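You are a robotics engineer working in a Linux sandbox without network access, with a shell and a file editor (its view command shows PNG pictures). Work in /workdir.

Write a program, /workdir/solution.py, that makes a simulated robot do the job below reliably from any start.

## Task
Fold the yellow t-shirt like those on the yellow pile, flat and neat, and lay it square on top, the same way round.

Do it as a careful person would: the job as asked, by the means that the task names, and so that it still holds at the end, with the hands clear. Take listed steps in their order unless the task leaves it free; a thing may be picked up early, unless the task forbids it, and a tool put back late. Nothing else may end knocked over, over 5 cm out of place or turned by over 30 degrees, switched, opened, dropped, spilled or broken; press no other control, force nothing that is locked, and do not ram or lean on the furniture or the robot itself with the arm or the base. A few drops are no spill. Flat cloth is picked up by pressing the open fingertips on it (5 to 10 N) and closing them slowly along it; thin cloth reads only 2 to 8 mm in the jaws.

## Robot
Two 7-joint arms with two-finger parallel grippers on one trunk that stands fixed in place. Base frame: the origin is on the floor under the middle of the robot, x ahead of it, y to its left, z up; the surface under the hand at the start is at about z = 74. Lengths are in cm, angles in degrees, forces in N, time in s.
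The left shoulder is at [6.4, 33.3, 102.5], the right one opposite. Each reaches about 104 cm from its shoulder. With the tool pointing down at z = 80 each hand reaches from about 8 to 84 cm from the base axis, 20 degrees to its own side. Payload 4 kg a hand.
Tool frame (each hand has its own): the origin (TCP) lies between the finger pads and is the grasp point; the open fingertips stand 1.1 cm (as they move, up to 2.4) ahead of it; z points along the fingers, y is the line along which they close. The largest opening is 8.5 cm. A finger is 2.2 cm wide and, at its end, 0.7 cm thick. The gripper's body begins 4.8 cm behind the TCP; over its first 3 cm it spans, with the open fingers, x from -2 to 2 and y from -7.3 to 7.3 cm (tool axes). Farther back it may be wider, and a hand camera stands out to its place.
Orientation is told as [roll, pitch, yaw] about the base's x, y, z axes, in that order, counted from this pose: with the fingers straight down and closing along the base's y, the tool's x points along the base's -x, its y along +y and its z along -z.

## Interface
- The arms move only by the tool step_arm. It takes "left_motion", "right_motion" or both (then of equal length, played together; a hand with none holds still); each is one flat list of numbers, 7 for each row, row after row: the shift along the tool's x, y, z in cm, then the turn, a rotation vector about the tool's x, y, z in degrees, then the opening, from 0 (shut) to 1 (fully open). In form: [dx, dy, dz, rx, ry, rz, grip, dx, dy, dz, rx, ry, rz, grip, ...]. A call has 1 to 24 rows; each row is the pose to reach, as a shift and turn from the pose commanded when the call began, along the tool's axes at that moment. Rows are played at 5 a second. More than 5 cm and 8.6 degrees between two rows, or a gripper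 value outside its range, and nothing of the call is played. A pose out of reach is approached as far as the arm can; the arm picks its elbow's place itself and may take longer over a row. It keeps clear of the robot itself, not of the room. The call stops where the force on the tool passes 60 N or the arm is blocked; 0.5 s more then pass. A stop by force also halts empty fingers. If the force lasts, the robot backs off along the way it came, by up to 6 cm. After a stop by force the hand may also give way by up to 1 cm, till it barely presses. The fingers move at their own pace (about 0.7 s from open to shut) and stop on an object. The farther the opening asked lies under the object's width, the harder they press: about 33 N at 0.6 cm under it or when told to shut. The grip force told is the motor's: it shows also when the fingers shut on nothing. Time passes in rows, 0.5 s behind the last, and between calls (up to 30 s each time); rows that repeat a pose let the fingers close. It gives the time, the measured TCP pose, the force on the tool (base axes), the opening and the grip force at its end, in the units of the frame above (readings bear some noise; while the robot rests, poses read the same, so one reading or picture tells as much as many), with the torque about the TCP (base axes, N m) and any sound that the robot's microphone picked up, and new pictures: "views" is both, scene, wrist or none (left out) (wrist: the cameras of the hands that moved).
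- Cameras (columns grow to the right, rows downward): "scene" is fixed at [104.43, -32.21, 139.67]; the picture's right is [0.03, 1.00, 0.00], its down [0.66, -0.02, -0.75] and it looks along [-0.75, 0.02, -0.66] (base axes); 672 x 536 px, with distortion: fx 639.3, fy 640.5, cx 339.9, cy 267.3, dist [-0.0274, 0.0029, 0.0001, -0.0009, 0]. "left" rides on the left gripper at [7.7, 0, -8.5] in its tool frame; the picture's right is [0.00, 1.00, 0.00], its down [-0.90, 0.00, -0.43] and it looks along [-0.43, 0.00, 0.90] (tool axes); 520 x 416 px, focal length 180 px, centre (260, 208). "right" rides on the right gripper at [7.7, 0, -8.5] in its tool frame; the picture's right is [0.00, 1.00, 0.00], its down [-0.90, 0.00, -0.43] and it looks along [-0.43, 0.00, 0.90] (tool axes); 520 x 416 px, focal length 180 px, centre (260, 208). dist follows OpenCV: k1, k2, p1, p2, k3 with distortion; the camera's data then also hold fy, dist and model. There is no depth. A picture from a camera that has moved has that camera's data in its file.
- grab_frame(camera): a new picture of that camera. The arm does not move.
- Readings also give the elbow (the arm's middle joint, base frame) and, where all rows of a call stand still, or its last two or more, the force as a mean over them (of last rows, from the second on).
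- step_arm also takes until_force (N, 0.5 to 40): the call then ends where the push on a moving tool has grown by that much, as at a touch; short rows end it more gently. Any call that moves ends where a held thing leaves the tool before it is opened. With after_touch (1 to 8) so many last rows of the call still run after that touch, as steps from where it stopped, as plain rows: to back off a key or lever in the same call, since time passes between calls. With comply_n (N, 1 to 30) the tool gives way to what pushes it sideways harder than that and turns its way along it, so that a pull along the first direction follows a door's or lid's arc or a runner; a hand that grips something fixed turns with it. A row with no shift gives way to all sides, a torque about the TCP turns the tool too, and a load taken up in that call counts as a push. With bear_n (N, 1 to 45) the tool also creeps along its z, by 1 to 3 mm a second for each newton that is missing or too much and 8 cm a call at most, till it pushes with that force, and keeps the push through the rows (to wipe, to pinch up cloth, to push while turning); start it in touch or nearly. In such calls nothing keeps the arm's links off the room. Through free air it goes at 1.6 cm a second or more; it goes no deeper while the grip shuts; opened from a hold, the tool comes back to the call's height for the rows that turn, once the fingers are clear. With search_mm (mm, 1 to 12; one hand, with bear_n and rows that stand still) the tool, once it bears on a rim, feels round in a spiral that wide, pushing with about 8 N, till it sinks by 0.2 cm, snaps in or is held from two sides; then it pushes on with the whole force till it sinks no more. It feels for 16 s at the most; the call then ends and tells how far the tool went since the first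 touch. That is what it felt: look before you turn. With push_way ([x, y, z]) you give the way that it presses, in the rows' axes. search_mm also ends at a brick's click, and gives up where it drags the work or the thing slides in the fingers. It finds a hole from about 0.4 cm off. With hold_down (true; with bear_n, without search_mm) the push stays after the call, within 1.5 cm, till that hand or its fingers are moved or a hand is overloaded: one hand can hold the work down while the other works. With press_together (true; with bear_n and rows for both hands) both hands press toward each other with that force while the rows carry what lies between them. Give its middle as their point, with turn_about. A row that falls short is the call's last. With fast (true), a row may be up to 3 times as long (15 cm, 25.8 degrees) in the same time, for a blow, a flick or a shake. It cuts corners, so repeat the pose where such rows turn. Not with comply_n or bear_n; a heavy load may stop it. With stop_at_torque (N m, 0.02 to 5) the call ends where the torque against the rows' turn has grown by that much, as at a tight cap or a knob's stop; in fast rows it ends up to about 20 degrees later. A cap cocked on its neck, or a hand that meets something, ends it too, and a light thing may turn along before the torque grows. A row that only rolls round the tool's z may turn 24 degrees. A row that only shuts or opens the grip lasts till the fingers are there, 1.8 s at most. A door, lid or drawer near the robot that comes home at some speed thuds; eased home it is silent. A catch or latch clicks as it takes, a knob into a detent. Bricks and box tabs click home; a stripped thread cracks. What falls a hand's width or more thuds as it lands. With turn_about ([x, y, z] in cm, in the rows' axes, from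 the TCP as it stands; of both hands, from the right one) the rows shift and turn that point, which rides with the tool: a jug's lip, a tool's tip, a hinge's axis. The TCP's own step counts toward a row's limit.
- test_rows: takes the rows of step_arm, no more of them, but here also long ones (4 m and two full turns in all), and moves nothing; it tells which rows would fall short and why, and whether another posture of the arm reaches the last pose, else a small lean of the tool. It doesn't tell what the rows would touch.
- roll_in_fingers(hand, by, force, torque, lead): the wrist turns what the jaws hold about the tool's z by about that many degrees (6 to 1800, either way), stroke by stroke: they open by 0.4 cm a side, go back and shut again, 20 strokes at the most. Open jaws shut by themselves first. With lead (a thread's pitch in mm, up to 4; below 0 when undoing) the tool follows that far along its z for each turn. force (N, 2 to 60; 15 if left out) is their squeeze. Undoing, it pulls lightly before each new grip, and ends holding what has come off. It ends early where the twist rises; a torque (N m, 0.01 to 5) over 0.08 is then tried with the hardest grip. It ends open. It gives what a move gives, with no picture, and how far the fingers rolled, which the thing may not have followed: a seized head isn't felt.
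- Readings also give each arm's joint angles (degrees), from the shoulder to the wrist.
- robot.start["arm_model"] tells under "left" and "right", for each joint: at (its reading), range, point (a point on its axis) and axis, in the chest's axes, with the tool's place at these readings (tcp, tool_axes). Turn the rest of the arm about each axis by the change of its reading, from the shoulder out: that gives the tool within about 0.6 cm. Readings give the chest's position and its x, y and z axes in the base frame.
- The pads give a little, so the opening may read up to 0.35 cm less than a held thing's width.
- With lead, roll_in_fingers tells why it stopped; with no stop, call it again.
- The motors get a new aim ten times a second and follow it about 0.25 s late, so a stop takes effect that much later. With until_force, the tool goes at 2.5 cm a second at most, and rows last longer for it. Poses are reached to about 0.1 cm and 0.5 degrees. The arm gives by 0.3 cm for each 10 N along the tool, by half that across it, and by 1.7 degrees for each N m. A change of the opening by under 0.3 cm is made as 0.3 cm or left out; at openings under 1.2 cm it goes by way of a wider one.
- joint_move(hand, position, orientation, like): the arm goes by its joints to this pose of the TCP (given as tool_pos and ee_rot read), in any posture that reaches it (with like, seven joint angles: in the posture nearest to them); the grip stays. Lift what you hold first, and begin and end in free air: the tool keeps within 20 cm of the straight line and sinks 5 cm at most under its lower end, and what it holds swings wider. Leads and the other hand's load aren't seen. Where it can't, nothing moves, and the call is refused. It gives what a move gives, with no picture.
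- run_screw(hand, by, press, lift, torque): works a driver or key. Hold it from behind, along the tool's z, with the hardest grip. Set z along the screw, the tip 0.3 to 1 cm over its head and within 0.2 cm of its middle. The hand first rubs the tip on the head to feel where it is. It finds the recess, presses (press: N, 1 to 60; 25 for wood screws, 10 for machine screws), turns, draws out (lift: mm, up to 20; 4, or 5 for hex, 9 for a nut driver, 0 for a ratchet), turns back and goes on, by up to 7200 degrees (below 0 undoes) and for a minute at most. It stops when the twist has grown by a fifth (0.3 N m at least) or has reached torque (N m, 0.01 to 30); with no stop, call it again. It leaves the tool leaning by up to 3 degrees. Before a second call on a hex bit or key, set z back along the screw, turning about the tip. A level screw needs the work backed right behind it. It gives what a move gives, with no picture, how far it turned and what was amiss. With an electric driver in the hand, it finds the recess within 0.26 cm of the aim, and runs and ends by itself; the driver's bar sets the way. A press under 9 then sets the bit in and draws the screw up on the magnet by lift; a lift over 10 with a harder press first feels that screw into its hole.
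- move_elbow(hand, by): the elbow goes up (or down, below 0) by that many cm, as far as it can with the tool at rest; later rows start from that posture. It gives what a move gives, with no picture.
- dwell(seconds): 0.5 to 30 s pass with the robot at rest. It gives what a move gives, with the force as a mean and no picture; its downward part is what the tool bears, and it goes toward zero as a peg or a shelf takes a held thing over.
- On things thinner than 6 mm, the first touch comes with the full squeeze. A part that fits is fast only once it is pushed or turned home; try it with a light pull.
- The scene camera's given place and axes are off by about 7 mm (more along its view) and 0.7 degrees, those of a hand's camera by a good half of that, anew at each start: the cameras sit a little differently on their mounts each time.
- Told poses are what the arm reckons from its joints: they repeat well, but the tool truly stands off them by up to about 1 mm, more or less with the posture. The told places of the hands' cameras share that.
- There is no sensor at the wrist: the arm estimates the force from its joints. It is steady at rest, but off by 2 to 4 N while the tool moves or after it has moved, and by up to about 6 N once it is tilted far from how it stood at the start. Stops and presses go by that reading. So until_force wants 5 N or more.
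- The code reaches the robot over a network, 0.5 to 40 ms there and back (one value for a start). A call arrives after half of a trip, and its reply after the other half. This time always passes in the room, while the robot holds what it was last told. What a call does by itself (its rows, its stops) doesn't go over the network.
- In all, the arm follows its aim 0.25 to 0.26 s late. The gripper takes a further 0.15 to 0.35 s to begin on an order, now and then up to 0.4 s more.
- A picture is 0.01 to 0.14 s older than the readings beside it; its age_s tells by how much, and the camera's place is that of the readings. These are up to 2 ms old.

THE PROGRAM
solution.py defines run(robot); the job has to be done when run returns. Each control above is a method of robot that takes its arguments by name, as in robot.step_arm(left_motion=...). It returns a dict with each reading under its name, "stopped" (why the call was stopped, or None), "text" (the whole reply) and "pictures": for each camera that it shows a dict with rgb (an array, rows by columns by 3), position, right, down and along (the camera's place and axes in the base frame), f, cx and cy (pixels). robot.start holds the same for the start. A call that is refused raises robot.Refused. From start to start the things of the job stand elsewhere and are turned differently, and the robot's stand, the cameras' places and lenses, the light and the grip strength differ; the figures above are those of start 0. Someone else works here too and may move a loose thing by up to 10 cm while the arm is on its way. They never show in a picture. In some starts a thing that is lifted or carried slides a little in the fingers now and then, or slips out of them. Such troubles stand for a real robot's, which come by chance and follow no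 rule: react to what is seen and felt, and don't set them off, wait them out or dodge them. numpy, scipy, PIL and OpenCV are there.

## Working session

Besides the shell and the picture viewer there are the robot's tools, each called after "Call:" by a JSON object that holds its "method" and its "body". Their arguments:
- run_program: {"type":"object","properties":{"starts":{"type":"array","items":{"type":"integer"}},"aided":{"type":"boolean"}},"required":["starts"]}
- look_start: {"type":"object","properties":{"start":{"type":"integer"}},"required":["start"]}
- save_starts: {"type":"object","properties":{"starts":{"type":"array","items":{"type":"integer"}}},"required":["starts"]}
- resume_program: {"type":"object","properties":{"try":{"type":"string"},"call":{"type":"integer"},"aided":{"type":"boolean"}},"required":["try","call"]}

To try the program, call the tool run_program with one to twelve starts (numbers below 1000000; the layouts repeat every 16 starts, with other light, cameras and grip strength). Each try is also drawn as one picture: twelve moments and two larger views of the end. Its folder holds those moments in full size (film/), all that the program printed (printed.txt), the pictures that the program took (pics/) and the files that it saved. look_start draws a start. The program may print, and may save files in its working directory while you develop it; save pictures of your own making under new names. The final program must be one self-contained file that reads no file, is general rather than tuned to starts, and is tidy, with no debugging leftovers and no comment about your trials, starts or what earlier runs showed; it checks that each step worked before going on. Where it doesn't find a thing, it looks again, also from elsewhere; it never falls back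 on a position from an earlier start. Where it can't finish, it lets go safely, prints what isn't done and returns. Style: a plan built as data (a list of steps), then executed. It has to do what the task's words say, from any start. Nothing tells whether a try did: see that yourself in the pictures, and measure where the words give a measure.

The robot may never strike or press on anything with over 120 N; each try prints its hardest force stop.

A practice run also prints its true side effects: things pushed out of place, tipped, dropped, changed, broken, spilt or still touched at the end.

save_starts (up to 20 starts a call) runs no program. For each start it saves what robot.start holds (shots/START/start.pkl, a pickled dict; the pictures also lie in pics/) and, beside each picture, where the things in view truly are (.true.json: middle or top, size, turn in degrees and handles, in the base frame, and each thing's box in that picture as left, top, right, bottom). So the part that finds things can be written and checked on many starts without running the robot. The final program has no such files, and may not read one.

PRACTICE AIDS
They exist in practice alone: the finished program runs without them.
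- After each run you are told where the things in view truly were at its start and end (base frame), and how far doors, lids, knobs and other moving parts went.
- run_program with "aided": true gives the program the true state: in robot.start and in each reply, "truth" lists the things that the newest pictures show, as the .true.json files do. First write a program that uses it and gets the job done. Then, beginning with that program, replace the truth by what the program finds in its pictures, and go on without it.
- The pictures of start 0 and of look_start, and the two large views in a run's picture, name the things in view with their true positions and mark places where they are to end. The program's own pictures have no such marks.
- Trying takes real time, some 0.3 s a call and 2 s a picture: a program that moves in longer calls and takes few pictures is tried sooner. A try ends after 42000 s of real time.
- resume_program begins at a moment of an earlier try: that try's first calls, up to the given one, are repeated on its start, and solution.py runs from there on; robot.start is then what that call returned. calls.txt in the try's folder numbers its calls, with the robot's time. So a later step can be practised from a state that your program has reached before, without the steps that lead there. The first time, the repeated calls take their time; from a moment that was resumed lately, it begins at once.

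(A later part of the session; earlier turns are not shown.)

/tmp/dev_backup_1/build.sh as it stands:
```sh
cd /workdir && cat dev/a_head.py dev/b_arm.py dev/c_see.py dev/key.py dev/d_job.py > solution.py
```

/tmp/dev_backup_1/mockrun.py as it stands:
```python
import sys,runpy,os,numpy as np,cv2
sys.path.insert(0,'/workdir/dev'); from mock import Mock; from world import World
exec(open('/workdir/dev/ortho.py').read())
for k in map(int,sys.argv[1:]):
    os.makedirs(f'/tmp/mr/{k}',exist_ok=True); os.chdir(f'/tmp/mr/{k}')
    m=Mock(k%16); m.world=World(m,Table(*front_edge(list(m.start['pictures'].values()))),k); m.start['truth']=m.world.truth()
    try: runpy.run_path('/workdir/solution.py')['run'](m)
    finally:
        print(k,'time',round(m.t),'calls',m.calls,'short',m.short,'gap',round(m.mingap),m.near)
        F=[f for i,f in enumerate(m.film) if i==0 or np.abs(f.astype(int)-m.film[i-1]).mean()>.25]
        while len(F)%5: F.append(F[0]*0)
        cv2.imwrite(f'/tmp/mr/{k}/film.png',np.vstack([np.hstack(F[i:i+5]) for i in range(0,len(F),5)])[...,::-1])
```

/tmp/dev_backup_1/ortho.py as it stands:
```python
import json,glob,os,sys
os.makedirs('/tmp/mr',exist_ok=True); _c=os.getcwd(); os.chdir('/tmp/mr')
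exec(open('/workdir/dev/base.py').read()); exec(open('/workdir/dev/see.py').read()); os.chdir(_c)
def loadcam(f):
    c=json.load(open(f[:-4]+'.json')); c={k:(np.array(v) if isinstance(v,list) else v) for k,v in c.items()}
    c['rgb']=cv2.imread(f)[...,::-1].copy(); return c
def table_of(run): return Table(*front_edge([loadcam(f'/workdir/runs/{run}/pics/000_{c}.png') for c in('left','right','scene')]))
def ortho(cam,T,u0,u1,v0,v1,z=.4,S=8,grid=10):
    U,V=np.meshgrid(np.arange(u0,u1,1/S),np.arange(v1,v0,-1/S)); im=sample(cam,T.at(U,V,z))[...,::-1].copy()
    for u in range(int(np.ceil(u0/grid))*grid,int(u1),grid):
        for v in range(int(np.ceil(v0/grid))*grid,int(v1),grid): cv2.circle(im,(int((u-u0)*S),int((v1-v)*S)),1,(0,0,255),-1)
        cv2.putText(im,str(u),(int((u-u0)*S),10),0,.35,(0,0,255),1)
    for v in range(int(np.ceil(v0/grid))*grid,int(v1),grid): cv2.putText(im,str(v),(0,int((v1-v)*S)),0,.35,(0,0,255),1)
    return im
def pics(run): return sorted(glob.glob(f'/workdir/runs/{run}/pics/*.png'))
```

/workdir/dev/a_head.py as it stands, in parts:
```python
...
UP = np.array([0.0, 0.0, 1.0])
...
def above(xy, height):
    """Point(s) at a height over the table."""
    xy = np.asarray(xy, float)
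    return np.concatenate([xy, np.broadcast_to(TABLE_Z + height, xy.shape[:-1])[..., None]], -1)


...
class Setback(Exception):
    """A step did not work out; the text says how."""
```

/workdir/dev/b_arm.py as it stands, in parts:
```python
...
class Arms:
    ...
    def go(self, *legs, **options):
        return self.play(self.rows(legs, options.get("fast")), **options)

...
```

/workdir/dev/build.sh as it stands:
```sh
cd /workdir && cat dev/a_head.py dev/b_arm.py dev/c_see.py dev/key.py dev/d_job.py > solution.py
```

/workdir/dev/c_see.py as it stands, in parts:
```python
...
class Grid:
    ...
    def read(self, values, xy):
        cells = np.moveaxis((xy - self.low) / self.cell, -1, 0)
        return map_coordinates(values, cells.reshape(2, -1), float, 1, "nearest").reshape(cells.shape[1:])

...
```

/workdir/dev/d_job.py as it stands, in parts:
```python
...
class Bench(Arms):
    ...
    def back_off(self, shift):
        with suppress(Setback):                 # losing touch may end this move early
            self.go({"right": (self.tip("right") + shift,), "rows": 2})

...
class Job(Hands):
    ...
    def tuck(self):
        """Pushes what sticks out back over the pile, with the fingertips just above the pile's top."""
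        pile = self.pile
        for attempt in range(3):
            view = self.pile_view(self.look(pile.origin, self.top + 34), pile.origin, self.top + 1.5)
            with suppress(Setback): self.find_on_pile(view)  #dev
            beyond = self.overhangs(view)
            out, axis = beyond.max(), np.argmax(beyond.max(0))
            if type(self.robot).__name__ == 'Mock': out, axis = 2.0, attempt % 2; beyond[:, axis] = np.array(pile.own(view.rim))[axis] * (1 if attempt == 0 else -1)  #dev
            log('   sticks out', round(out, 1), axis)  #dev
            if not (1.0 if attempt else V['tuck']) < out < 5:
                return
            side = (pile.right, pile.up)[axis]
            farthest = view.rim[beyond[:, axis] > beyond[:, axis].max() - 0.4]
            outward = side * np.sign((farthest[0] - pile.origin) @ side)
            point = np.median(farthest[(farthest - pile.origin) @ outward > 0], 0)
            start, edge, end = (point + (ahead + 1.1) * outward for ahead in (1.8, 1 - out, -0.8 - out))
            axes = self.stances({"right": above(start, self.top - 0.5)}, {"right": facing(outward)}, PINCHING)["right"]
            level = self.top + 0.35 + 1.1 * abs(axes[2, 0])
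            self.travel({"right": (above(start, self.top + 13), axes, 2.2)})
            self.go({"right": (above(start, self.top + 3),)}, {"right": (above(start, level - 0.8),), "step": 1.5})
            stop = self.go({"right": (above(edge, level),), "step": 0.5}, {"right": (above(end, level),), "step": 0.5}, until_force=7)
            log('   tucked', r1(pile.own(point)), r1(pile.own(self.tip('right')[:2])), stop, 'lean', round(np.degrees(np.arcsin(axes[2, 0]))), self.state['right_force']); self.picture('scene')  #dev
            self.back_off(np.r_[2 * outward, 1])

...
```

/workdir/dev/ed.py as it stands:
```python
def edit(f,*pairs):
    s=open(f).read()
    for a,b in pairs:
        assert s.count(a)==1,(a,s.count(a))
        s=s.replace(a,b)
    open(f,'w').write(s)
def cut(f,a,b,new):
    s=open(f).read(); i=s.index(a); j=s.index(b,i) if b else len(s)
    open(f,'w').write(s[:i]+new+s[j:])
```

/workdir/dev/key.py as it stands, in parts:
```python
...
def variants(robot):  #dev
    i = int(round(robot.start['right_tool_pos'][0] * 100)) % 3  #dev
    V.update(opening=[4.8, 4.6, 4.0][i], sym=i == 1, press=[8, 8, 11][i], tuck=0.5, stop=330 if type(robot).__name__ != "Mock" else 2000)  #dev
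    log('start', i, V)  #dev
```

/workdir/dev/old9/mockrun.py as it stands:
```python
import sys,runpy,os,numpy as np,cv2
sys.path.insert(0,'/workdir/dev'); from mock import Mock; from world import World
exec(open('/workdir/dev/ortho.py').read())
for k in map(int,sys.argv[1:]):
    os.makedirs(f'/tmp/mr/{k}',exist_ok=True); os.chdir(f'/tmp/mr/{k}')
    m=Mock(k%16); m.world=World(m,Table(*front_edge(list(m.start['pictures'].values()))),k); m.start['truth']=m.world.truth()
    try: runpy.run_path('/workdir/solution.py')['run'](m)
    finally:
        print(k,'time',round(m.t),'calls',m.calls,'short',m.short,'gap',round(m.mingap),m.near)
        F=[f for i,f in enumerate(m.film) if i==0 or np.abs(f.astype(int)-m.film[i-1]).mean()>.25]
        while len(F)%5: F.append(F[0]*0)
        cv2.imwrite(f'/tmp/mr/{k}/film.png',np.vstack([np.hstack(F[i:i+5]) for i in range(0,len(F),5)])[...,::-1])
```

```bash
cd /workdir && sed -n 500,722p dev/d_job.py
```

```text
    def look_at_shirt(self, height=52, level=0.4):
        self.view = self.shirt_view(self.look(self.place, height), self.place, height=level)
        return self.view

    def find_shirt(self):
        for attempt in range(5):
            place = self.place if attempt == 0 else self.spot.at(0, LENGTH / 2) + 20 * (attempt - 1) / 3 * way(120 * attempt)
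            with suppress(Setback):
                view = self.shirt_view(self.look(place, 40 if attempt == 0 else 55), place, 60)
                self.place = view.centre
                return view if apart(view.centre, place) < 8 else self.look_at_shirt(46)
        self.stacked = self.edges is not None
        raise Setback("the shirt is not on the table")

    def take(self, part, grips, **heights):
        self.parts.update(dict.fromkeys(grips, part))
        self.pinch(grips, **heights)

    def pick_up(self):
        """The right hand takes the shirt off the pile, or off the table."""
        stacked, self.stacked = self.stacked, False
        if stacked:
            self.travel({"left": self.rest_pose("left")})
            self.take("neck", {"right": Grip(self.pile.at(NECK + 0.8, 8.3), -self.pile.up, opening=3.0)}, rest=self.top + 1, clear=3.5)
            self.go({"right": (self.tip("right") + 25 * UP,)})
            return
        view, (place, part) = self.find_shirt(), self.lead
        scores = view.sharpness() if place is None else -apart(view.rim, place) / 20
        point, inward = view.grip(scores - over(effort("right", view.rim) - 2) / 10 - over(5 - self.free(view.rim)) / 30
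                                  - over(1.5 - ROOM.read(self.inside, view.rim)))
        view.draw(f'v{self.calls:03d}_tip', self.spot, marks=[point]); self.tell(self.spot); log('   lead', part, place is not None)  #dev
        self.take(part, {"right": Grip(point + 1.8 * inward, inward, opening=3.5)}, clear=2.5)

    def draw_out(self, tries=4):
        """Hangs the shirt from one hand and draws it out on the table; the other hand takes its far end.
        Unless the hands then hold the ends of a diagonal, the same is done again from that end."""
        if not tries:
            raise Setback("the shirt does not hang out to its length")
        holder = self.holding()[0]
        taker, part = other(holder), self.parts[holder]
        first, last = (self.spot.at(-10, 47), self.spot.at(-2, -3))[::1 if holder == "right" else -1]
        top, tail = above(first, 52), first + 0.22 * (last - first)
        self.place, self.lead, self.lays = self.spot.at(0, LENGTH / 2), (None, None), 0
        self.stacked, self.overlap = False, np.zeros(2)
        self.go({holder: (above(self.tip(holder)[:2], np.clip(self.tip(holder)[2] - TABLE_Z + 14, 0, 52)),)},
                {holder: (top, tool(bearing(holder, top)))}, {"rows": 2}, {holder: (above(last, 11), tool(bearing(holder, last)))})
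        self.check_hold([holder])
        self.show(f'drawn out by {holder} {part}')  #dev
        self.travel({taker: view_pose(taker, tail, 30)})
        view = self.shirt_view(self.picture(taker), tail, 36)
        point, inward = view.grip(apart(view.rim, last) - over(effort(taker, view.rim) - 3) - 5 * over(0.5 - ROOM.read(self.inside, view.rim)))
        view.draw(f'v{self.calls:03d}_tail', self.spot, marks=[point]); self.tell(self.spot)  #dev
        if effort(taker, point) > 50:
            raise Setback("the shirt's far end is out of reach")
        bundled = apart(point, last) < max(29, apart(view.rim, last).max() - 5)
        again = bundled or part not in ("neck", "sleeve", "hem")
        log('   tail', round(apart(point, last), 1), again)  #dev
        if again:
            self.clear([holder])
        self.take(None if bundled else TAIL[part], {taker: Grip(point + 1.8 * inward, inward, opening=3.5)})
        if again:
            self.draw_out(tries - 1)

    def lay_diagonal(self):
        """Lays the shirt down by its diagonal, and the right hand lets go."""
        self.tauten(min(self.span() + 8, 45))
        x, y, turn = (a.ravel() for a in np.meshgrid(np.arange(-14, 23, 3), np.arange(14, 48, 3), np.arange(-70, 31, 10)))
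        self.diagonal = frame = self.best_frame(Frame(self.spot.at(x, y), way(angle(-self.spot.up) + turn)), DIAGONAL_STATIONS,
                                                DIAGONAL_ROOM, np.hypot(x - 10, y - 26) / 15 + np.abs(turn + 20) / 30)
        ends = {"left": frame.at(self.span() / 2, 0), "right": frame.at(-self.span() / 2, 0)}
        self.lay(self.hang(ends, frame.up, ramp(27, 7), 1.3, LOOSE))
        self.let_go({"right": -frame.up})
        self.place, self.lead = frame.at(4, 15), (ends["right"], self.parts["right"])

    def open_out(self):
        """Takes the rim that lies farthest from the diagonal, and lays the shirt by that and by what the left hand holds.
        Where the diagonal ends at the neck, these are the corners of the hem."""
        frame, held, by_neck = self.diagonal, self.tip("left")[:2], self.parts["right"] == "neck"
        view = self.look_at_shirt(44)
        x, y = frame.own(view.rim)
        point, inward = view.grip(0.94 * y + 0.34 * x - 9 * over(apart(view.rim, held) - 34) - over(effort("right", view.rim) - 3))
        view.draw(f'v{self.calls:03d}_corner', self.spot, marks=[point]); self.tell(self.spot); log('   corner', by_neck, r1(frame.own(point)), round(apart(point, held), 1), 'effort', round(effort('right', point), 1), 'area', round(view.area(view.mask)))  #dev
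        self.hem_next = not by_neck
        if not by_neck and view.area(view.mask) > 950:
            return self.clear(["left"])
        if apart(point, held) < 16.5 or frame.own(point)[1] < 12 or ROOM.read(self.inside, point) < 0:
            raise Setback("no second corner shows")
        self.take("hem" if by_neck else None, {"right": Grip(point + 2 * inward, inward, opening=3.5)})
        self.lay_flat("hem")

    def lay_flat(self, part):
        """Lays the shirt, held by its hem or by its top, on the working place."""
        self.tauten(max(WIDEST[part], self.span() + 3.5))
        y, half = LEVEL[part], self.span() / 2
        trail = self.spot.up if part == "hem" else -self.spot.up
        self.place = self.spot.at(0, LENGTH / 2)
        ends = {"left": self.spot.at(-half, y), "right": self.spot.at(half, y)}
        self.lay(self.hang(ends, trail, ramp(max(y + 1.7, LENGTH - y), 8), 0.9, LOOSE))
        self.let_go({hand: -1.5 * trail for hand in HANDS})

    def end_grips(self, part):
        """Grips on the corners of the hem, the shoulders or the sleeves, and a cost for laying the shirt by them."""
        view, grips = self.view, {}
        x, y = self.shirt.own(view.rim)
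        for hand, side in zip(HANDS, (-x, x)):
            scores = {"hem": np.minimum(side, BODY + 2) - y, "shoulder": side + 0.75 * y - 3 * over(side - 14.5),
                      "sleeve": side - 0.3 * np.abs(y - 33) - over(26 - y)}[part]
            point, inward = view.grip(scores - 9 * over(1 - ROOM.read(self.inside, view.rim)))
            grips[hand] = Grip(point + 2.3 * inward, inward, facing(self.shirt.right), 3.0)
        left, right = (grips[hand].place for hand in HANDS)
        return grips, (effort("left", left) / 3 + effort("right", right) / 3 + 3 * max(crowding(left, right, height) for height in (0, 11))
                       + over(20 - apart(left, right)) + over(abs(wrap(angle(right - left) - angle(self.spot.right))) - 110))

    def lies_flat(self, misfit, slack):
        """Whether the shirt lies spread and face up."""
        view, upper = self.view, flat_shape()[1] > 15
        log(f'[{self.calls}] t={self.state["clock"]} FLAT top {np.abs(misfit[upper]).mean():.2f} max {np.abs(misfit[upper]).max():.1f} low {np.abs(misfit[~upper]).mean():.2f} wrinkles {self.wrinkles(view, self.shirt, 2 * BODY, 20, 39):.2f} area {view.area(view.mask):.0f} print {view.area(view.print):.0f} at {r1(self.shirt.own(view.emblem))} collar {view.collar(self.shirt)} middle {r1(self.spot.own(self.shirt.at(0, 22)))} turn {wrap(angle(self.shirt.up) - angle(self.spot.up)):.0f} slack {slack:.2f}'); view.draw(f'v{self.calls:03d}_flat', self.shirt, flat_shape()); self.tell(self.shirt)  #dev
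        return view.area(view.print) > 76 and abs(wrap(angle(self.shirt.up) - angle(self.spot.up))) < 45 and slack > max(
            np.abs(misfit[upper]).mean() / 0.45, np.abs(misfit[upper]).max() / 1.3, np.abs(misfit[~upper]).mean() / 0.9,
            apart(self.shirt.at(0, PRINT), view.emblem) / 1.3, self.wrinkles(view, self.shirt, 2 * BODY, 20, 39) / 0.2)

    def see_open(self):
        """Looks whether the shirt lies flat, and if not, by what it can be laid flatter or else picked up."""
        self.clear_place()
        view, self.holds = self.look_at_shirt(), []
        self.shirt, misfit = view.fit_spread(self.spot.up)
        self.place, area = view.centre, view.area(view.mask)
        self.lead = (self.shirt.at(6.5 if view.face_up else -6.5, 43), "neck") if area > 880 else (None, None)
        if self.lies_flat(misfit, 1 + 0.15 * self.lays):
            return
        if area < 880 or area > 1100 and not view.face_up:
            raise Setback("the shirt does not lie open and face up")
        left, right = (grip.place for grip in self.end_grips("shoulder")[0].values())
        top = "shoulder" if apart(left, right) > (20 if self.lays == 0 else 22) else "sleeve"
        parts = ("hem", top) if self.hem_next else (top, "hem")
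        self.holds = [part for part in parts[:1 if self.lays else 2] if self.end_grips(part)[1] < 9]
        log('   holds', [(p, round(self.end_grips(p)[1], 1), r1([self.shirt.own(g.place) for g in self.end_grips(p)[0].values()])) for p in parts])  #dev
        if not self.holds or self.lays >= (3 if abs(self.shirt.own(view.emblem)[0]) > 3 else 6):
            raise Setback("the shirt does not come to lie flat")

    def spread(self):
        """Lays the shirt by its top and its hem in turn until it lies flat.
        Only a wide hold at the top brings the side seams to its edges."""
        while self.holds:
            if self.state["clock"] > V['stop']: raise Setback('cut')  #dev
            part, self.lays = self.holds[0], self.lays + 1
            self.take(part, self.end_grips(part)[0])
            self.lay_flat(part)
            self.hem_next = part != "hem" and self.span() > 25
            self.see_open()

    def halved_place(self):
        """Where the halved shirt is to lie: clear of the pile, and turned so that the left hand twists little to and from there."""
        def twist(frame, *held):
            return angle(frame.up) - bearing("left", frame.at(*held))

        frames, parked = self.frames(33, np.arange(-30, 101, 5)), self.parking
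        cost = (cramping(frames, HALVED_ROOM, lambda xy: self.pile_gap(xy, parked) - 2)
                + (wrap(twist(frames, -BODY, HALF) - twist(self.shirt, -BODY, HALF)) / 75) ** 2
                + (wrap(twist(frames, RIGHT, HALF) - twist(parked, RIGHT, -10)) / 45) ** 2
                + apart(frames.at(0, 33), self.place) / 40 + lean_needed("right", frames.at(RIGHT, 42), 0).clip(0) / 8)
        return self.best_frame(frames, HALVED_STATIONS, HALVED_ROOM, cost)

    def fold_half(self):
        """Hangs the shirt by the middles of its sides and lays it down, the hem's half underneath."""
        flat, self.shirt = self.shirt, self.halved_place()
        middle = flat.at(0, flat.own(self.view.emblem)[1] - PRINT + HALF)
        headings = facing(way(angle(flat.right) - 0.35 * wrap(angle(self.shirt.up) - angle(flat.up))))
        log('   HALVED at', self.uv(self.shirt.at(0, 33)), 'up', round(wrap(angle(self.shirt.up) - angle(self.into))))  #dev
        self.take("waist", {hand: Grip(middle + out * (min(self.view.extent(middle, out), BODY + 1) - 1.7), -out, headings)
                            for hand, out in zip(HANDS, (-flat.right, flat.right))})
        half, trail = self.span() / 2 + 1, self.shirt.up
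        ends = {"left": self.shirt.at(-half, HALF), "right": self.shirt.at(half, HALF)}
        self.lay(self.hang(ends, trail, ramp(HALF, 4), 1.1, LAYING))
        self.let_go({hand: -1.5 * trail for hand in HANDS})
        self.place = self.shirt.at(0, 33)

    def see_halved(self):
        """Finds the halved shirt's axes from its fold and its print. If it does not lie well, it is opened again by its sleeves."""
        view = self.look_at_shirt(40, 0.6)
        if view.area(view.print) < 50:
            raise Setback("the halved shirt does not show its print")
        fold, _, misfit = view.fit(lambda: both_sides(((1, 0), (13, 0), 6)), Frame(view.emblem - 4.5 * self.shirt.up, self.shirt.up))
        x, y = fold.own(view.grid.xy[view.print])
        self.shirt = shirt = Frame(fold.at(x.mean(), y.max() - EARS), fold.up)
        self.place, self.collar, near = shirt.at(0, 33), view.collar(shirt), EARS - y.max()
        far = [view.extent(shirt.at(at, 0), shirt.up) for at in (-13, LEFT, RIGHT, 13)]
        sides = [view.extent(shirt.at(0, near + 2), out) for out in (-shirt.right, shirt.right)]
        self.edges = near, max(LENGTH - 0.3, far[1], far[2])
        log(f'[{self.calls}] t={self.state["clock"]} HALVED near {near:.1f} far {r1(far)} sides {r1(sides)} crooked {np.abs(misfit).mean():.2f} wrinkles {self.wrinkles(view, shirt, 20, near + 1, 39):.2f} print {view.area(view.print):.0f} collar {self.collar}'); view.draw(f'v{self.calls:03d}_halved', shirt, flat_shape()); self.tell(shirt)  #dev
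        hem_shows = max(far[0], far[3]) > 2 * near - 2.4
        if (abs(near - 21.3) > 2.1 or not hem_shows or min(far) < 37.5 or max(far) > LENGTH + 2.5 or min(sides) < BODY - 3
                or np.abs(misfit).mean() > 0.8 or self.wrinkles(view, shirt, 20, near + 1, 39) > 0.4):
            grips, cost = self.end_grips("sleeve")
            self.hem_next, self.lays = True, 1
            if cost < 9:
                self.clear_place()
                self.take("sleeve", grips)
                self.lay_flat("sleeve")
            raise Setback("the halves did not lie neatly on each other")

    def fetch_pile(self):
        """Measures the pile anew, for someone may have moved it, and slides it into the reach of both hands."""
        before = self.pile
        self.measure_pile(before)
        if apart(self.pile.origin, before.origin) > 3:
            self.home = Frame(self.home.origin + self.pile.origin - before.origin,
                              turned(self.home.up, turn_between(before.up, self.pile.up)))
        self.move_pile(self.parking, self.view, 3.5)

    def line_ends(self, left_x, right_x, margin):
        """Both ends of a side fold's line: at the cross fold, and at the shoulder, a margin inside the hem that lies underneath."""
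        near = self.edges[0]
        return self.shirt.at(left_x, near + 1.5), self.shirt.at(right_x, np.clip(2 * near, 40.5, 43.1) - margin)

    def take_halved(self):
        """Pinches the line of the right side fold through all layers."""
        self.see_halved()
        shirt, (left, right) = self.shirt, self.line_ends(RIGHT, RIGHT + self.collar, 1.9)
        planned = self.stances({hand: above(self.pile.at(*at), self.top + 2) for hand, at in zip(HANDS, PILE_STATIONS[0])},
                               {"left": facing(self.pile.up)[:1], "right": facing(self.pile.up)}, STACKING)
        headings = {hand: [heading_of(planned[hand]) + angle(right - left) - angle(self.pile.up)] for hand in HANDS}
        self.take("waist", {"left": Grip(left, shirt.up, headings["left"], 3.6, 0.27),
```

```bash
cd /workdir && cat dev/mock.py; cat dev/mall.sh; ls /tmp/mr; grep -n -A8 "== tuck" /tmp/mr/0/log.txt
```

```text
"""Kinematic stand-in for the robot: checks row limits, reach and joint ranges."""
import numpy as np, pickle, copy
from scipy.spatial.transform import Rotation as Rot
R0=np.diag([-1.,1,-1])
class Refused(Exception): pass
class Kin:
    def __init__(s,m,chest):
        s.q0=np.radians(m['at']); s.P=np.array(m['point'])+chest; s.A=np.array(m['axis'],float); s.A/=np.linalg.norm(s.A,axis=1)[:,None]
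        s.t=np.array(m['tcp'])+chest; s.R=Rot.from_matrix(np.array(m['tool_axes']).T).as_matrix(); s.lim=np.radians(m['range'])
    def fk(s,q):
        R=np.eye(3); t=np.zeros(3); P=[];A=[]
        Q=Rot.from_rotvec(s.A*(q-s.q0)[:,None]).as_matrix()
        for i in range(7):
            P.append(R@s.P[i]+t); A.append(R@s.A[i])
            t=t+R@(s.P[i]-Q[i]@s.P[i]); R=R@Q[i]
        return R@s.t+t,R@s.R,np.array(P),np.array(A)
    def ik(s,q,p,R,it=30):
        q=q.copy()
        for k in range(it):
            t,Q,P,A=s.fk(q)
            e=np.r_[(p-t)/30,Rot.from_matrix(R@Q.T).as_rotvec()]
            J=np.vstack([np.cross(A,t-P).T/30,A.T])
            Ji=J.T@np.linalg.inv(J@J.T+2e-3*np.eye(6))
            dq=Ji@e
            if k<2: dq+=(np.eye(7)-Ji@J)@(-0.05*q*np.array([0,0,1,0,1,0,0.3]))
            dq*=min(1,0.3/np.abs(dq).max())
            q=np.clip(q+dq,s.lim[:,0],s.lim[:,1])
            if k>2 and np.abs(e).max()<5e-4: break
        t,Q,P,A=s.fk(q)
        return q,np.linalg.norm(p-t),np.degrees(Rot.from_matrix(R@Q.T).magnitude())
class Mock:
    Refused=Refused
    def __init__(s,start,world=None):
        import json
        s.start=pickle.load(open(f'/workdir/shots/{start}/start.pkl','rb'))
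        seen={}
        for c in ['scene','left','right']:
            for t in json.load(open(f'/workdir/shots/{start}/pics/000_{c}.true.json'))['things']:
                t.pop('box',None); seen[json.dumps(t)]=t
        s.start['truth']=list(seen.values())
        s.K={h:Kin(s.start['arm_model'][h],np.array(s.start['chest position'])) for h in('left','right')}
        s.q={h:s.K[h].q0.copy() for h in s.K}; s.w={h:8.5 for h in s.K}; s.t=0; s.short=0; s.world=world; s.calls=0; s.mingap=99; s.near={}; s.film=[]
    def pose(s,h): return s.K[h].fk(s.q[h])[:2]
    def reply(s,stopped=None):
        s.calls+=1
        r={'stopped':stopped,'text':'','clock':round(s.t,1),'pictures':{},'truth':s.world.truth() if s.world else s.start['truth']}
        for h in s.K:
            p,R,P,A=s.K[h].fk(s.q[h])
            r[h+'_tool_pos']=[float(v) for v in p.round(2)]; r[h+'_ee_rot']=[float(v) for v in Rot.from_matrix(R@R0).as_euler('xyz',degrees=True).round(1)]
            r[h+'_force']=r[h+'_mean force']=[0,0,round(s.push(h),1)]; r[h+'_width']=s.world.width(h,s.w[h]) if s.world else max(s.w[h],0.4); r[h+'_joint angles']=[float(v) for v in np.degrees(s.q[h]).round(1)]; r[h+'_elbow']=list(P[3]); r[h+'_grasp_force']=0
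        return r
    def push(s,h):
        p,R=s.pose(h); sn=0.637-(8.5-s.w[h])/2/5.715; t=p+R[:,2]*(1.1+5.715*(np.sqrt(1-sn*sn)-0.771)); z=t[2]-1.1*abs(R[2,0])-(s.w[h]/2+.7)*abs(R[2,1])
        g=s.world.ground(np.array([[t[0],t[1],99.]]))[0]+.3 if s.world else 74.4
        if s.world and g>80 and (np.linalg.norm(s.world.P[s.world.P[:,2]>80,:2]-t[:2],axis=1)<4).any(): g+=1.2
        box=p-8*R[:,2]-6.2*R[:,0]; cam=p-8.5*R[:,2]+9*R[:,0]
        if g>70 and min(box[2],cam[2])<74.7: print('  MOCK: gripper body at the table',h)
        F=max(0,(g-z)*20)
        if F>30: print(f'  MOCK: {h} presses {F:.0f} N call {s.calls+1}')
        return F
    def gap(s):
        pts={}
        for h in s.K:
            p,R,P,A=s.K[h].fk(s.q[h]); c=[P[1],P[3],P[5],p-5*R[:,2]]
            pts[h]=np.vstack([np.linspace(c[i],c[i+1],10) for i in range(3)])
        return np.linalg.norm(pts['left'][:,None]-pts['right'][None],axis=2).min()
    def step_arm(s,left_motion=None,right_motion=None,fast=False,until_force=None,views=None,bear_n=None,**kw):
        M={h:np.array(m,float).reshape(-1,7) for h,m in(('left',left_motion),('right',right_motion)) if m is not None}
        n={len(m) for m in M.values()}; assert len(n)==1; n=n.pop(); assert 1<=n<=24
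        k=3 if fast else 1; P0={h:s.pose(h) for h in M}
        for h,m in M.items():
            assert np.isfinite(m).all()
            d=np.linalg.norm(np.diff(np.vstack([np.zeros(3),m[:,:3]]),axis=0),axis=1)
            Rs=Rot.from_rotvec(np.vstack([np.zeros(3),m[:,3:6]]),degrees=True); a=np.degrees((Rs[:-1].inv()*Rs[1:]).magnitude())
            if d.max()>5*k or a.max()>8.6*k or m[:,6].min()<0 or m[:,6].max()>1: raise Refused(f'row too far {d.max():.1f} {a.max():.1f}')
        stopped=None; creep={h:0 for h in M}
        for i in range(n):
            qs={h:s.q[h].copy() for h in M}
            for h,m in M.items():
                creep[h]+=.4*(bool(bear_n) and s.push(h)<3); p=P0[h][0]+P0[h][1]@(m[i,:3]+[0,0,creep[h]]); R=P0[h][1]@Rot.from_rotvec(m[i,3:6],degrees=True).as_matrix()
                s.q[h],ep,er=s.K[h].ik(s.q[h],p,R); s.w[h]=8.5*m[i,6]
                if ep>0.5 or er>2:
                    print(f'  MOCK: {h} row {i+1}/{n} short by {ep:.1f} cm {er:.0f} deg at {p.round()} q={np.degrees(s.q[h]).round()}'); s.short+=1; stopped='short'
                if s.push(h)>(until_force or 1e9)/2: stopped='the force on the tool changed by as much as was asked'
            if until_force and s.world and len(s.world.held)==2 and s.world.taut(s): stopped='taut'
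            s.t+=max(0.2,max(np.degrees(np.abs(s.q[h]-qs[h]).max()) for h in M)/50)
            g=s.gap(); s.mingap=min(s.mingap,g)
            if g<13: s.near[s.calls+1]=min(s.near.get(s.calls+1,99),round(g))
            if s.world: s.world.step(s)
            if stopped: break
        s.t+=0.5
        if s.world: s.world.step(s); s.world.step(s); s.film.append(s.world.top())
        return s.reply(stopped)
    def joint_move(s,hand,position,orientation,like):
        print('  MOCK: joint_move',hand); s.q[hand]=s.K[hand].ik(np.radians(like),np.array(position),Rot.from_euler('xyz',orientation,degrees=True).as_matrix()@R0,200)[0]; s.t+=4; return s.reply()
    def move_elbow(s,hand,by): s.t+=1; return s.reply()
    def dwell(s,seconds): s.t+=seconds; return s.reply()
    def test_rows(s,**kw): return s.reply()
    def grab_frame(s,camera):
        r=s.reply()
        if camera=='scene': r['pictures']={'scene':s.start['pictures']['scene']}; return r
        p,R=s.pose(camera)
        cam=dict(position=p+R@[7.7,0,-8.5],right=R[:,1],down=R@[-.902,0,-.431],along=R@[-.431,0,.902],f=180.5,cx=260.,cy=208.)
        cam['rgb']=s.world.render(cam) if s.world else np.zeros((416,520,3),np.uint8)
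        r['pictures']={camera:cam}; return r
cd /workdir
(OMP_NUM_THREADS=1 python3 dev/mockrun.py 0 1 2 3 4 5 6 7 > /tmp/o1 2>&1 & OMP_NUM_THREADS=1 python3 dev/mockrun.py 8 9 10 11 12 13 14 15 > /tmp/o2 2>&1; wait); cat /tmp/o1 /tmp/o2 | grep -v "joint_move" | uniq -w 22 | cut -c1-150
for k in $(seq 0 15); do echo $k $(grep -ho "waits.*" /tmp/mr/$k/log.txt) pushes $(grep -c "   push " /tmp/mr/$k/log.txt) swings $(grep -c "   swing " /tmp/mr/$k/log.txt) $(grep "TIGHT\|FLIP" /tmp/mr/$k/log.txt | sed 's/TIGHT /T/'); done
0
1
10
11
12
13
14
15
2
3
4
5
6
7
8
9
log.txt
map.png
114:== tuck in what sticks out t=165.7 call 129
115-   sticks out 2.0 0
116-   tucked [8.1, -0.6] [9.1, -0.6] True lean 0 [0, 0, np.float64(31.5)]
117-   sticks out 2.0 1
118-   tucked [-5.4, -10.9] [-5.4, -11.4] True lean 0 [0, 0, np.float64(28.9)]
119-   sticks out 2.0 0
120-   tucked [-8.4, -0.5] [-9.4, -0.5] True lean 0 [0, 0, np.float64(31.5)]
121-== pat the shirt flat t=188.2 call 151
122-   felt [1.4, 1.4, 1.4, 1.4]
```

```bash
cd /workdir && python3 - <<'E'
exec(open('dev/ed.py').read())
edit('dev/d_job.py',
('''            self.go({"right": (above(start, self.top + 3),)}, {"right": (above(start, level - 0.8),), "step": 1.5})
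''','''            self.go({"right": (above(start, self.top + 2.5),)})
            if self.go({"right": (above(start, level - 0.8),), "step": 0.5}, until_force=8):
                self.back_off(5 * UP)
                raise Setback("there is no room for the fingers beside the pile")
'''))
import pickle,glob,os,re
tried=set()
for d in glob.glob('runs/*/*')+glob.glob('tries/*/*'):
    pass
for k in range(100,140):
    s=pickle.load(open(f'shots/{k}/start.pkl','rb'))
    print(k,'L',k%16,'v',int(round(s['right_tool_pos'][0]*100))%3, end=' | ')
E
echo; ls; cat dev/brief.sh
```

```text
100 L 4 v 0 | 101 L 5 v 1 | 102 L 6 v 2 | 103 L 7 v 1 | 104 L 8 v 1 | 105 L 9 v 1 | 106 L 10 v 1 | 107 L 11 v 0 | 108 L 12 v 1 | 109 L 13 v 0 | 110 L 14 v 0 | 111 L 15 v 0 | 112 L 0 v 2 | 113 L 1 v 2 | 114 L 2 v 0 | 115 L 3 v 2 | 116 L 4 v 1 | 117 L 5 v 2 | 118 L 6 v 0 | 119 L 7 v 1 | 120 L 8 v 1 | 121 L 9 v 1 | 122 L 10 v 2 | 123 L 11 v 1 | 124 L 12 v 1 | 125 L 13 v 2 | 126 L 14 v 2 | 127 L 15 v 1 | 128 L 0 v 1 | 129 L 1 v 1 | 130 L 2 v 1 | 131 L 3 v 1 | 132 L 4 v 1 | 133 L 5 v 2 | 134 L 6 v 1 | 135 L 7 v 0 | 136 L 8 v 0 | 137 L 9 v 0 | 138 L 10 v 1 | 139 L 11 v 0 | 
dev
pics
runs
shots
solution.py
start0
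b=$1; shift
for s in "$@"; do echo "--- $s"; grep "^start\|SETBACK\|FLAT\|HALVED n\|holds\|tauten\|   corner\|   tail\|lead\|felt\|ON PILE\|SHORT\|Trace" runs/${b}_start$s/log.txt | sed 's/np.float64//g; s/ F \[.*\] w/ w/; s/ middle \[[^]]*\]//; s/; the commanded.*//' | cut -c1-175; done
```

Call:
{"method": "save_starts", "body": {"starts": [117]}}

```text
shots/117: start.pkl, pics/000_scene.true.json, pics/000_right.true.json, pics/000_left.true.json
```

```bash
cd /workdir && bash dev/build.sh && OMP_NUM_THREADS=1 timeout 500 python3 dev/mockrun.py 0 4 2>&1 | tail -12; ls runs | grep -c . ; ls runs | grep -E "_start(100|107|111|109|128|105|103|104|113|102|126|133)$"
```

```text
  MOCK: right presses 31 N call 170
  MOCK: right presses 31 N call 171
  MOCK: right presses 31 N call 172
  MOCK: right presses 34 N call 180
  MOCK: right presses 34 N call 181
  MOCK: right presses 34 N call 182
  MOCK: right presses 31 N call 190
  MOCK: right presses 31 N call 191
  MOCK: right presses 31 N call 192
  MOCK: joint_move right
The shirt lies folded on the pile.
4 time 319 calls 232 short 0 gap 18 {}
111
```

Call:
{"method": "run_program", "body": {"starts": [100,107,111,109,128,105,103,104,113,102,126,133], "aided": true}}

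```text
start 100: the program ran to its end; ended at 315 s after 169 calls; force stops 0; side effects: wj pile was pushed out of place; picture: runs/021_start100/film.png
truly, at the start (base frame, cm): yellow t-shirt middle [65.3, -46.4, 76.6], its own corners (two of the hem, then the upper outer ends) [[65.8, -48.2, 74.1], [68.7, -42.2, 74.1], [70.5, -38.4, 74.5], [62.8, -56.0, 74.1]], the middle of its top edge [74.9, -40.0, 74.1], 24% lying open; folded yellow t-shirt middle [45.0, -80.5, 79.2], turned -128.0 degrees; folded yellow t-shirt middle [46.2, -81.0, 77.1], turned -127.0 degrees; folded yellow t-shirt middle [46.0, -80.3, 75.0], turned -130.0 degrees
truly, at the end (base frame, cm): yellow t-shirt middle [48.8, -51.9, 81.6], its own corners (two of the hem, then the upper outer ends) [[56.7, -59.5, 80.5], [51.9, -60.3, 80.6], [53.4, -49.5, 80.3], [52.7, -54.8, 81.1]], the middle of its top edge [55.1, -59.7, 82.5], 27% lying open; folded yellow t-shirt middle [49.4, -51.8, 79.2], turned -141.0 degrees; folded yellow t-shirt middle [49.8, -52.7, 77.1], turned -140.0 degrees; folded yellow t-shirt middle [50.0, -52.8, 75.0], turned -140.0 degrees

start 107: the program ran to its end; ended at 285 s after 169 calls; force stops 0; side effects: wj pile was pushed out of place; picture: runs/021_start107/film.png
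truly, at the start (base frame, cm): yellow t-shirt middle [63.8, -27.7, 76.6], its own corners (two of the hem, then the upper outer ends) [[64.4, -29.5, 74.1], [66.7, -23.2, 74.1], [68.1, -19.2, 74.5], [62.2, -37.5, 74.1]], the middle of its top edge [72.7, -20.4, 74.1], 24% lying open; folded yellow t-shirt middle [42.6, -68.3, 79.2], turned -164.0 degrees; folded yellow t-shirt middle [42.8, -68.9, 77.1], turned -163.0 degrees; folded yellow t-shirt middle [43.1, -68.1, 75.0], turned -165.0 degrees
truly, at the end (base frame, cm): yellow t-shirt middle [38.7, -51.8, 81.3], its own corners (two of the hem, then the upper outer ends) [[42.5, -61.5, 80.4], [39.7, -59.5, 80.4], [42.6, -51.2, 80.3], [39.5, -55.0, 82.0]], the middle of its top edge [42.0, -62.2, 80.8], 28% lying open; folded yellow t-shirt middle [38.9, -51.5, 79.2], turned -163.0 degrees; folded yellow t-shirt middle [39.2, -52.0, 77.1], turned -162.0 degrees; folded yellow t-shirt middle [39.8, -52.0, 75.0], turned -165.0 degrees

start 111: the program ran to its end; ended at 333 s after 176 calls; force stops 0; side effects: wj pile was pushed out of place; picture: runs/021_start111/film.png
truly, at the start (base frame, cm): yellow t-shirt middle [75.0, -18.7, 76.6], its own corners (two of the hem, then the upper outer ends) [[76.3, -20.1, 74.1], [76.0, -13.4, 74.1], [75.8, -9.2, 74.5], [77.3, -28.3, 74.1]], the middle of its top edge [80.5, -8.6, 74.1], 24% lying open; folded yellow t-shirt middle [65.9, -53.1, 79.2], turned -166.0 degrees; folded yellow t-shirt middle [66.0, -53.7, 77.1], turned -165.0 degrees
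truly, at the end (base frame, cm): yellow t-shirt middle [38.9, -57.6, 81.4], its own corners (two of the hem, then the upper outer ends) [[44.1, -68.7, 79.7], [40.4, -67.0, 80.4], [43.4, -58.3, 80.3], [38.0, -60.0, 82.0]], the middle of its top edge [41.5, -67.1, 81.8], 28% lying open; folded yellow t-shirt middle [39.5, -56.8, 79.2], turned -169.0 degrees; folded yellow t-shirt middle [39.7, -57.4, 77.1], turned -167.0 degrees; folded yellow t-shirt middle [40.1, -56.5, 75.0], turned -169.0 degrees
Could not pick up the shirt: stopped in row 9 (right hand): the held thing left the tool; the commanded pose is now the measured one.

start 109: the program ran to its end; ended at 312 s after 173 calls; force stops 0; side effects: wj pile was pushed out of place; picture: runs/021_start109/film.png
truly, at the start (base frame, cm): yellow t-shirt middle [64.3, -40.3, 76.6], its own corners (two of the hem, then the upper outer ends) [[64.3, -42.2, 74.1], [68.4, -36.9, 74.1], [70.9, -33.5, 74.5], [59.9, -49.2, 74.1]], the middle of its top edge [74.9, -36.0, 74.1], 24% lying open; folded yellow t-shirt middle [46.8, -70.9, 79.2], turned -131.0 degrees; folded yellow t-shirt middle [47.9, -71.6, 77.1], turned -130.0 degrees; folded yellow t-shirt middle [47.6, -70.9, 75.0], turned -132.0 degrees
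truly, at the end (base frame, cm): yellow t-shirt middle [48.5, -43.6, 81.7], its own corners (two of the hem, then the upper outer ends) [[54.0, -48.6, 81.2], [54.2, -50.3, 81.5], [53.1, -41.2, 80.3], [53.0, -45.2, 81.4]], the middle of its top edge [57.0, -50.9, 80.4], 27% lying open; folded yellow t-shirt middle [49.2, -43.8, 79.2], turned -131.0 degrees; folded yellow t-shirt middle [50.7, -44.0, 77.1], turned -130.0 degrees; folded yellow t-shirt middle [50.9, -44.2, 75.0], turned -131.0 degrees

start 128: the program ran to its end; ended at 249 s after 146 calls; force stops 0; side effects: none; picture: runs/021_start128/film.png
truly, at the start (base frame, cm): yellow t-shirt middle [66.6, -37.1, 76.6], its own corners (two of the hem, then the upper outer ends) [[67.6, -38.7, 74.1], [68.5, -32.0, 74.1], [69.0, -27.9, 74.5], [67.3, -47.0, 74.1]], the middle of its top edge [73.7, -28.0, 74.1], 24% lying open; folded yellow t-shirt middle [43.2, -55.8, 79.2], turned -153.0 degrees; folded yellow t-shirt middle [43.3, -56.9, 77.1], turned -152.0 degrees; folded yellow t-shirt middle [43.6, -56.0, 75.0], turned -155.0 degrees
truly, at the end (base frame, cm): yellow t-shirt middle [42.5, -55.6, 81.4], its own corners (two of the hem, then the upper outer ends) [[49.8, -63.4, 80.4], [45.8, -64.6, 80.8], [48.2, -55.3, 80.3], [40.3, -59.4, 81.3]], the middle of its top edge [47.8, -65.3, 81.4], 26% lying open; folded yellow t-shirt middle [43.3, -55.9, 79.2], turned -152.0 degrees; folded yellow t-shirt middle [43.3, -56.9, 77.1], turned -152.0 degrees; folded yellow t-shirt middle [43.6, -56.0, 75.0], turned -155.0 degrees

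start 105: the program ran to its end; ended at 468 s after 244 calls; force stops 0; side effects: wj pile was pushed out of place; picture: runs/021_start105/film.png
truly, at the start (base frame, cm): yellow t-shirt middle [66.3, -44.6, 76.6], its own corners (two of the hem, then the upper outer ends) [[66.5, -46.5, 74.1], [70.3, -41.0, 74.1], [72.6, -37.5, 74.5], [62.4, -53.7, 74.1]], the middle of its top edge [76.7, -39.8, 74.1], 24% lying open; folded yellow t-shirt middle [41.1, -84.2, 79.2], turned -134.0 degrees; folded yellow t-shirt middle [41.9, -85.1, 77.1], turned -133.0 degrees; folded yellow t-shirt middle [41.6, -84.3, 75.0], turned -136.0 degrees
truly, at the end (base frame, cm): yellow t-shirt middle [44.3, -53.6, 81.6], its own corners (two of the hem, then the upper outer ends) [[50.7, -63.0, 80.8], [51.6, -62.1, 80.4], [47.8, -50.0, 80.7], [44.0, -57.9, 81.4]], the middle of its top edge [49.6, -62.0, 82.0], 26% lying open; folded yellow t-shirt middle [45.4, -54.0, 79.2], turned -148.0 degrees; folded yellow t-shirt middle [45.5, -55.1, 77.1], turned -147.0 degrees; folded yellow t-shirt middle [45.7, -55.1, 75.0], turned -148.0 degrees
Could not check the halved shirt: the halves did not lie neatly on each other.

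start 103: the program ran to its end; ended at 347 s after 189 calls; force stops 0; side effects: wj pile was pushed out of place; picture: runs/021_start103/film.png
truly, at the start (base frame, cm): yellow t-shirt middle [65.9, -41.1, 76.6], its own corners (two of the hem, then the upper outer ends) [[66.7, -42.8, 74.1], [68.5, -36.4, 74.1], [69.7, -32.3, 74.5], [65.1, -51.0, 74.1]], the middle of its top edge [74.3, -33.2, 74.1], 24% lying open; folded yellow t-shirt middle [41.8, -70.6, 79.2], turned -152.0 degrees; folded yellow t-shirt middle [41.8, -71.8, 77.1], turned -151.0 degrees; folded yellow t-shirt middle [42.1, -70.8, 75.0], turned -153.0 degrees
truly, at the end (base frame, cm): yellow t-shirt middle [45.4, -50.2, 81.5], its own corners (two of the hem, then the upper outer ends) [[50.7, -59.6, 80.4], [48.3, -58.1, 80.4], [50.5, -49.1, 80.3], [47.7, -54.0, 82.5]], the middle of its top edge [50.8, -59.7, 82.0], 27% lying open; folded yellow t-shirt middle [45.9, -49.7, 79.2], turned -151.0 degrees; folded yellow t-shirt middle [46.0, -50.9, 77.1], turned -149.0 degrees; folded yellow t-shirt middle [46.1, -50.9, 75.0], turned -150.0 degrees

start 104: the program ran to its end; ended at 370 s after 201 calls; force stops 0; side effects: none; picture: runs/021_start104/film.png
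truly, at the start (base frame, cm): yellow t-shirt middle [64.9, 20.4, 76.6], its own corners (two of the hem, then the upper outer ends) [[66.7, 19.7, 74.1], [63.6, 25.6, 74.1], [61.7, 29.4, 74.5], [71.0, 12.6, 74.1]], the middle of its top edge [65.6, 31.9, 74.1], 24% lying open; folded yellow t-shirt middle [70.5, -21.8, 79.2], turned -91.0 degrees; folded yellow t-shirt middle [71.6, -22.0, 77.1], turned -90.0 degrees
truly, at the end (base frame, cm): yellow t-shirt middle [68.7, -25.3, 81.1], its own corners (two of the hem, then the upper outer ends) [[78.4, -20.3, 80.4], [75.8, -25.8, 80.4], [67.2, -21.5, 80.3], [73.3, -24.9, 81.2]], the middle of its top edge [79.4, -24.0, 81.3], 28% lying open; folded yellow t-shirt middle [67.9, -22.7, 79.2], turned -84.0 degrees; folded yellow t-shirt middle [68.8, -21.9, 77.1], turned -88.0 degrees; folded yellow t-shirt middle [68.4, -21.9, 75.0], turned -89.0 degrees; returns tray middle [74.0, 67.0, 77.5], turned -86.0 degrees

start 113: the program ran to its end; ended at 316 s after 176 calls; force stops 0; side effects: wj pile was pushed out of place; picture: runs/021_start113/film.png
truly, at the start (base frame, cm): yellow t-shirt middle [66.6, -35.8, 76.6], its own corners (two of the hem, then the upper outer ends) [[67.6, -37.4, 74.1], [68.5, -30.8, 74.1], [69.1, -26.6, 74.5], [67.1, -45.7, 74.1]], the middle of its top edge [73.8, -26.8, 74.1], 24% lying open; folded yellow t-shirt middle [42.7, -72.1, 79.2], turned -145.0 degrees; folded yellow t-shirt middle [42.7, -73.5, 77.1], turned -144.0 degrees; folded yellow t-shirt middle [42.7, -72.6, 75.0], turned -146.0 degrees
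truly, at the end (base frame, cm): yellow t-shirt middle [34.3, -54.9, 81.5], its own corners (two of the hem, then the upper outer ends) [[38.9, -64.6, 80.4], [37.6, -63.8, 81.1], [38.1, -54.8, 80.3], [36.0, -57.7, 81.3]], the middle of its top edge [38.6, -64.9, 82.8], 27% lying open; folded yellow t-shirt middle [35.8, -54.0, 79.2], turned -160.0 degrees; folded yellow t-shirt middle [36.1, -54.7, 77.1], turned -159.0 degrees; folded yellow t-shirt middle [36.7, -54.9, 75.0], turned -161.0 degrees

start 102: the program ran to its end; ended at 308 s after 172 calls; force stops 0; side effects: wj pile was pushed out of place; picture: runs/021_start102/film.png
truly, at the start (base frame, cm): yellow t-shirt middle [64.0, -38.3, 76.6], its own corners (two of the hem, then the upper outer ends) [[64.7, -40.1, 74.1], [66.7, -33.7, 74.1], [67.8, -29.6, 74.5], [63.0, -48.2, 74.1]], the middle of its top edge [72.5, -30.5, 74.1], 24% lying open; folded yellow t-shirt middle [51.9, -60.5, 79.2], turned -124.0 degrees; folded yellow t-shirt middle [53.1, -61.0, 77.1], turned -123.0 degrees; folded yellow t-shirt middle [52.9, -60.2, 75.0], turned -126.0 degrees
truly, at the end (base frame, cm): yellow t-shirt middle [47.7, -46.2, 81.6], its own corners (two of the hem, then the upper outer ends) [[53.8, -53.0, 80.4], [51.2, -53.8, 80.5], [50.0, -42.6, 80.3], [52.4, -50.4, 80.4]], the middle of its top edge [55.5, -54.4, 81.3], 26% lying open; folded yellow t-shirt middle [47.7, -46.0, 79.2], turned -135.0 degrees; folded yellow t-shirt middle [48.6, -46.8, 77.1], turned -134.0 degrees; folded yellow t-shirt middle [48.6, -47.0, 75.0], turned -136.0 degrees

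start 126: the program ran to its end; ended at 372 s after 206 calls; force stops 0; side effects: wj pile was pushed out of place; picture: runs/021_start126/film.png
truly, at the start (base frame, cm): yellow t-shirt middle [58.0, -49.2, 76.6], its own corners (two of the hem, then the upper outer ends) [[58.2, -51.1, 74.1], [62.0, -45.6, 74.1], [64.3, -42.1, 74.5], [54.2, -58.3, 74.1]], the middle of its top edge [68.4, -44.3, 74.1], 24% lying open; folded yellow t-shirt middle [32.3, -78.6, 79.2], turned -107.0 degrees; folded yellow t-shirt middle [32.9, -79.3, 77.1], turned -105.0 degrees; folded yellow t-shirt middle [32.5, -78.7, 75.0], turned -108.0 degrees
truly, at the end (base frame, cm): yellow t-shirt middle [45.3, -54.8, 81.4], its own corners (two of the hem, then the upper outer ends) [[52.2, -59.1, 80.4], [50.9, -61.8, 80.4], [48.8, -53.1, 80.3], [45.6, -57.4, 81.0]], the middle of its top edge [55.7, -59.5, 80.4], 28% lying open; folded yellow t-shirt middle [46.5, -55.9, 77.1], turned -118.0 degrees; folded yellow t-shirt middle [45.8, -55.5, 75.0], turned -119.0 degrees

start 133: the program ran to its end; ended at 323 s after 181 calls; force stops 0; side effects: wj pile was pushed out of place; picture: runs/021_start133/film.png
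truly, at the start (base frame, cm): yellow t-shirt middle [60.1, -48.2, 76.6], its own corners (two of the hem, then the upper outer ends) [[60.2, -50.1, 74.1], [64.3, -44.9, 74.1], [66.9, -41.6, 74.5], [55.5, -57.0, 74.1]], the middle of its top edge [70.9, -44.1, 74.1], 24% lying open; folded yellow t-shirt middle [41.3, -68.4, 79.2], turned -108.0 degrees; folded yellow t-shirt middle [41.8, -69.2, 77.1], turned -107.0 degrees; folded yellow t-shirt middle [41.4, -68.5, 75.0], turned -109.0 degrees
truly, at the end (base frame, cm): yellow t-shirt middle [46.0, -52.8, 81.5], its own corners (two of the hem, then the upper outer ends) [[53.3, -58.4, 80.9], [51.8, -58.7, 80.4], [47.8, -50.9, 80.3], [50.0, -54.8, 80.3]], the middle of its top edge [55.3, -59.1, 81.0], 28% lying open; folded yellow t-shirt middle [46.9, -52.1, 79.2], turned -132.0 degrees; folded yellow t-shirt middle [47.8, -52.9, 77.1], turned -130.0 degrees; folded yellow t-shirt middle [47.4, -52.6, 75.0], turned -130.0 degrees
```

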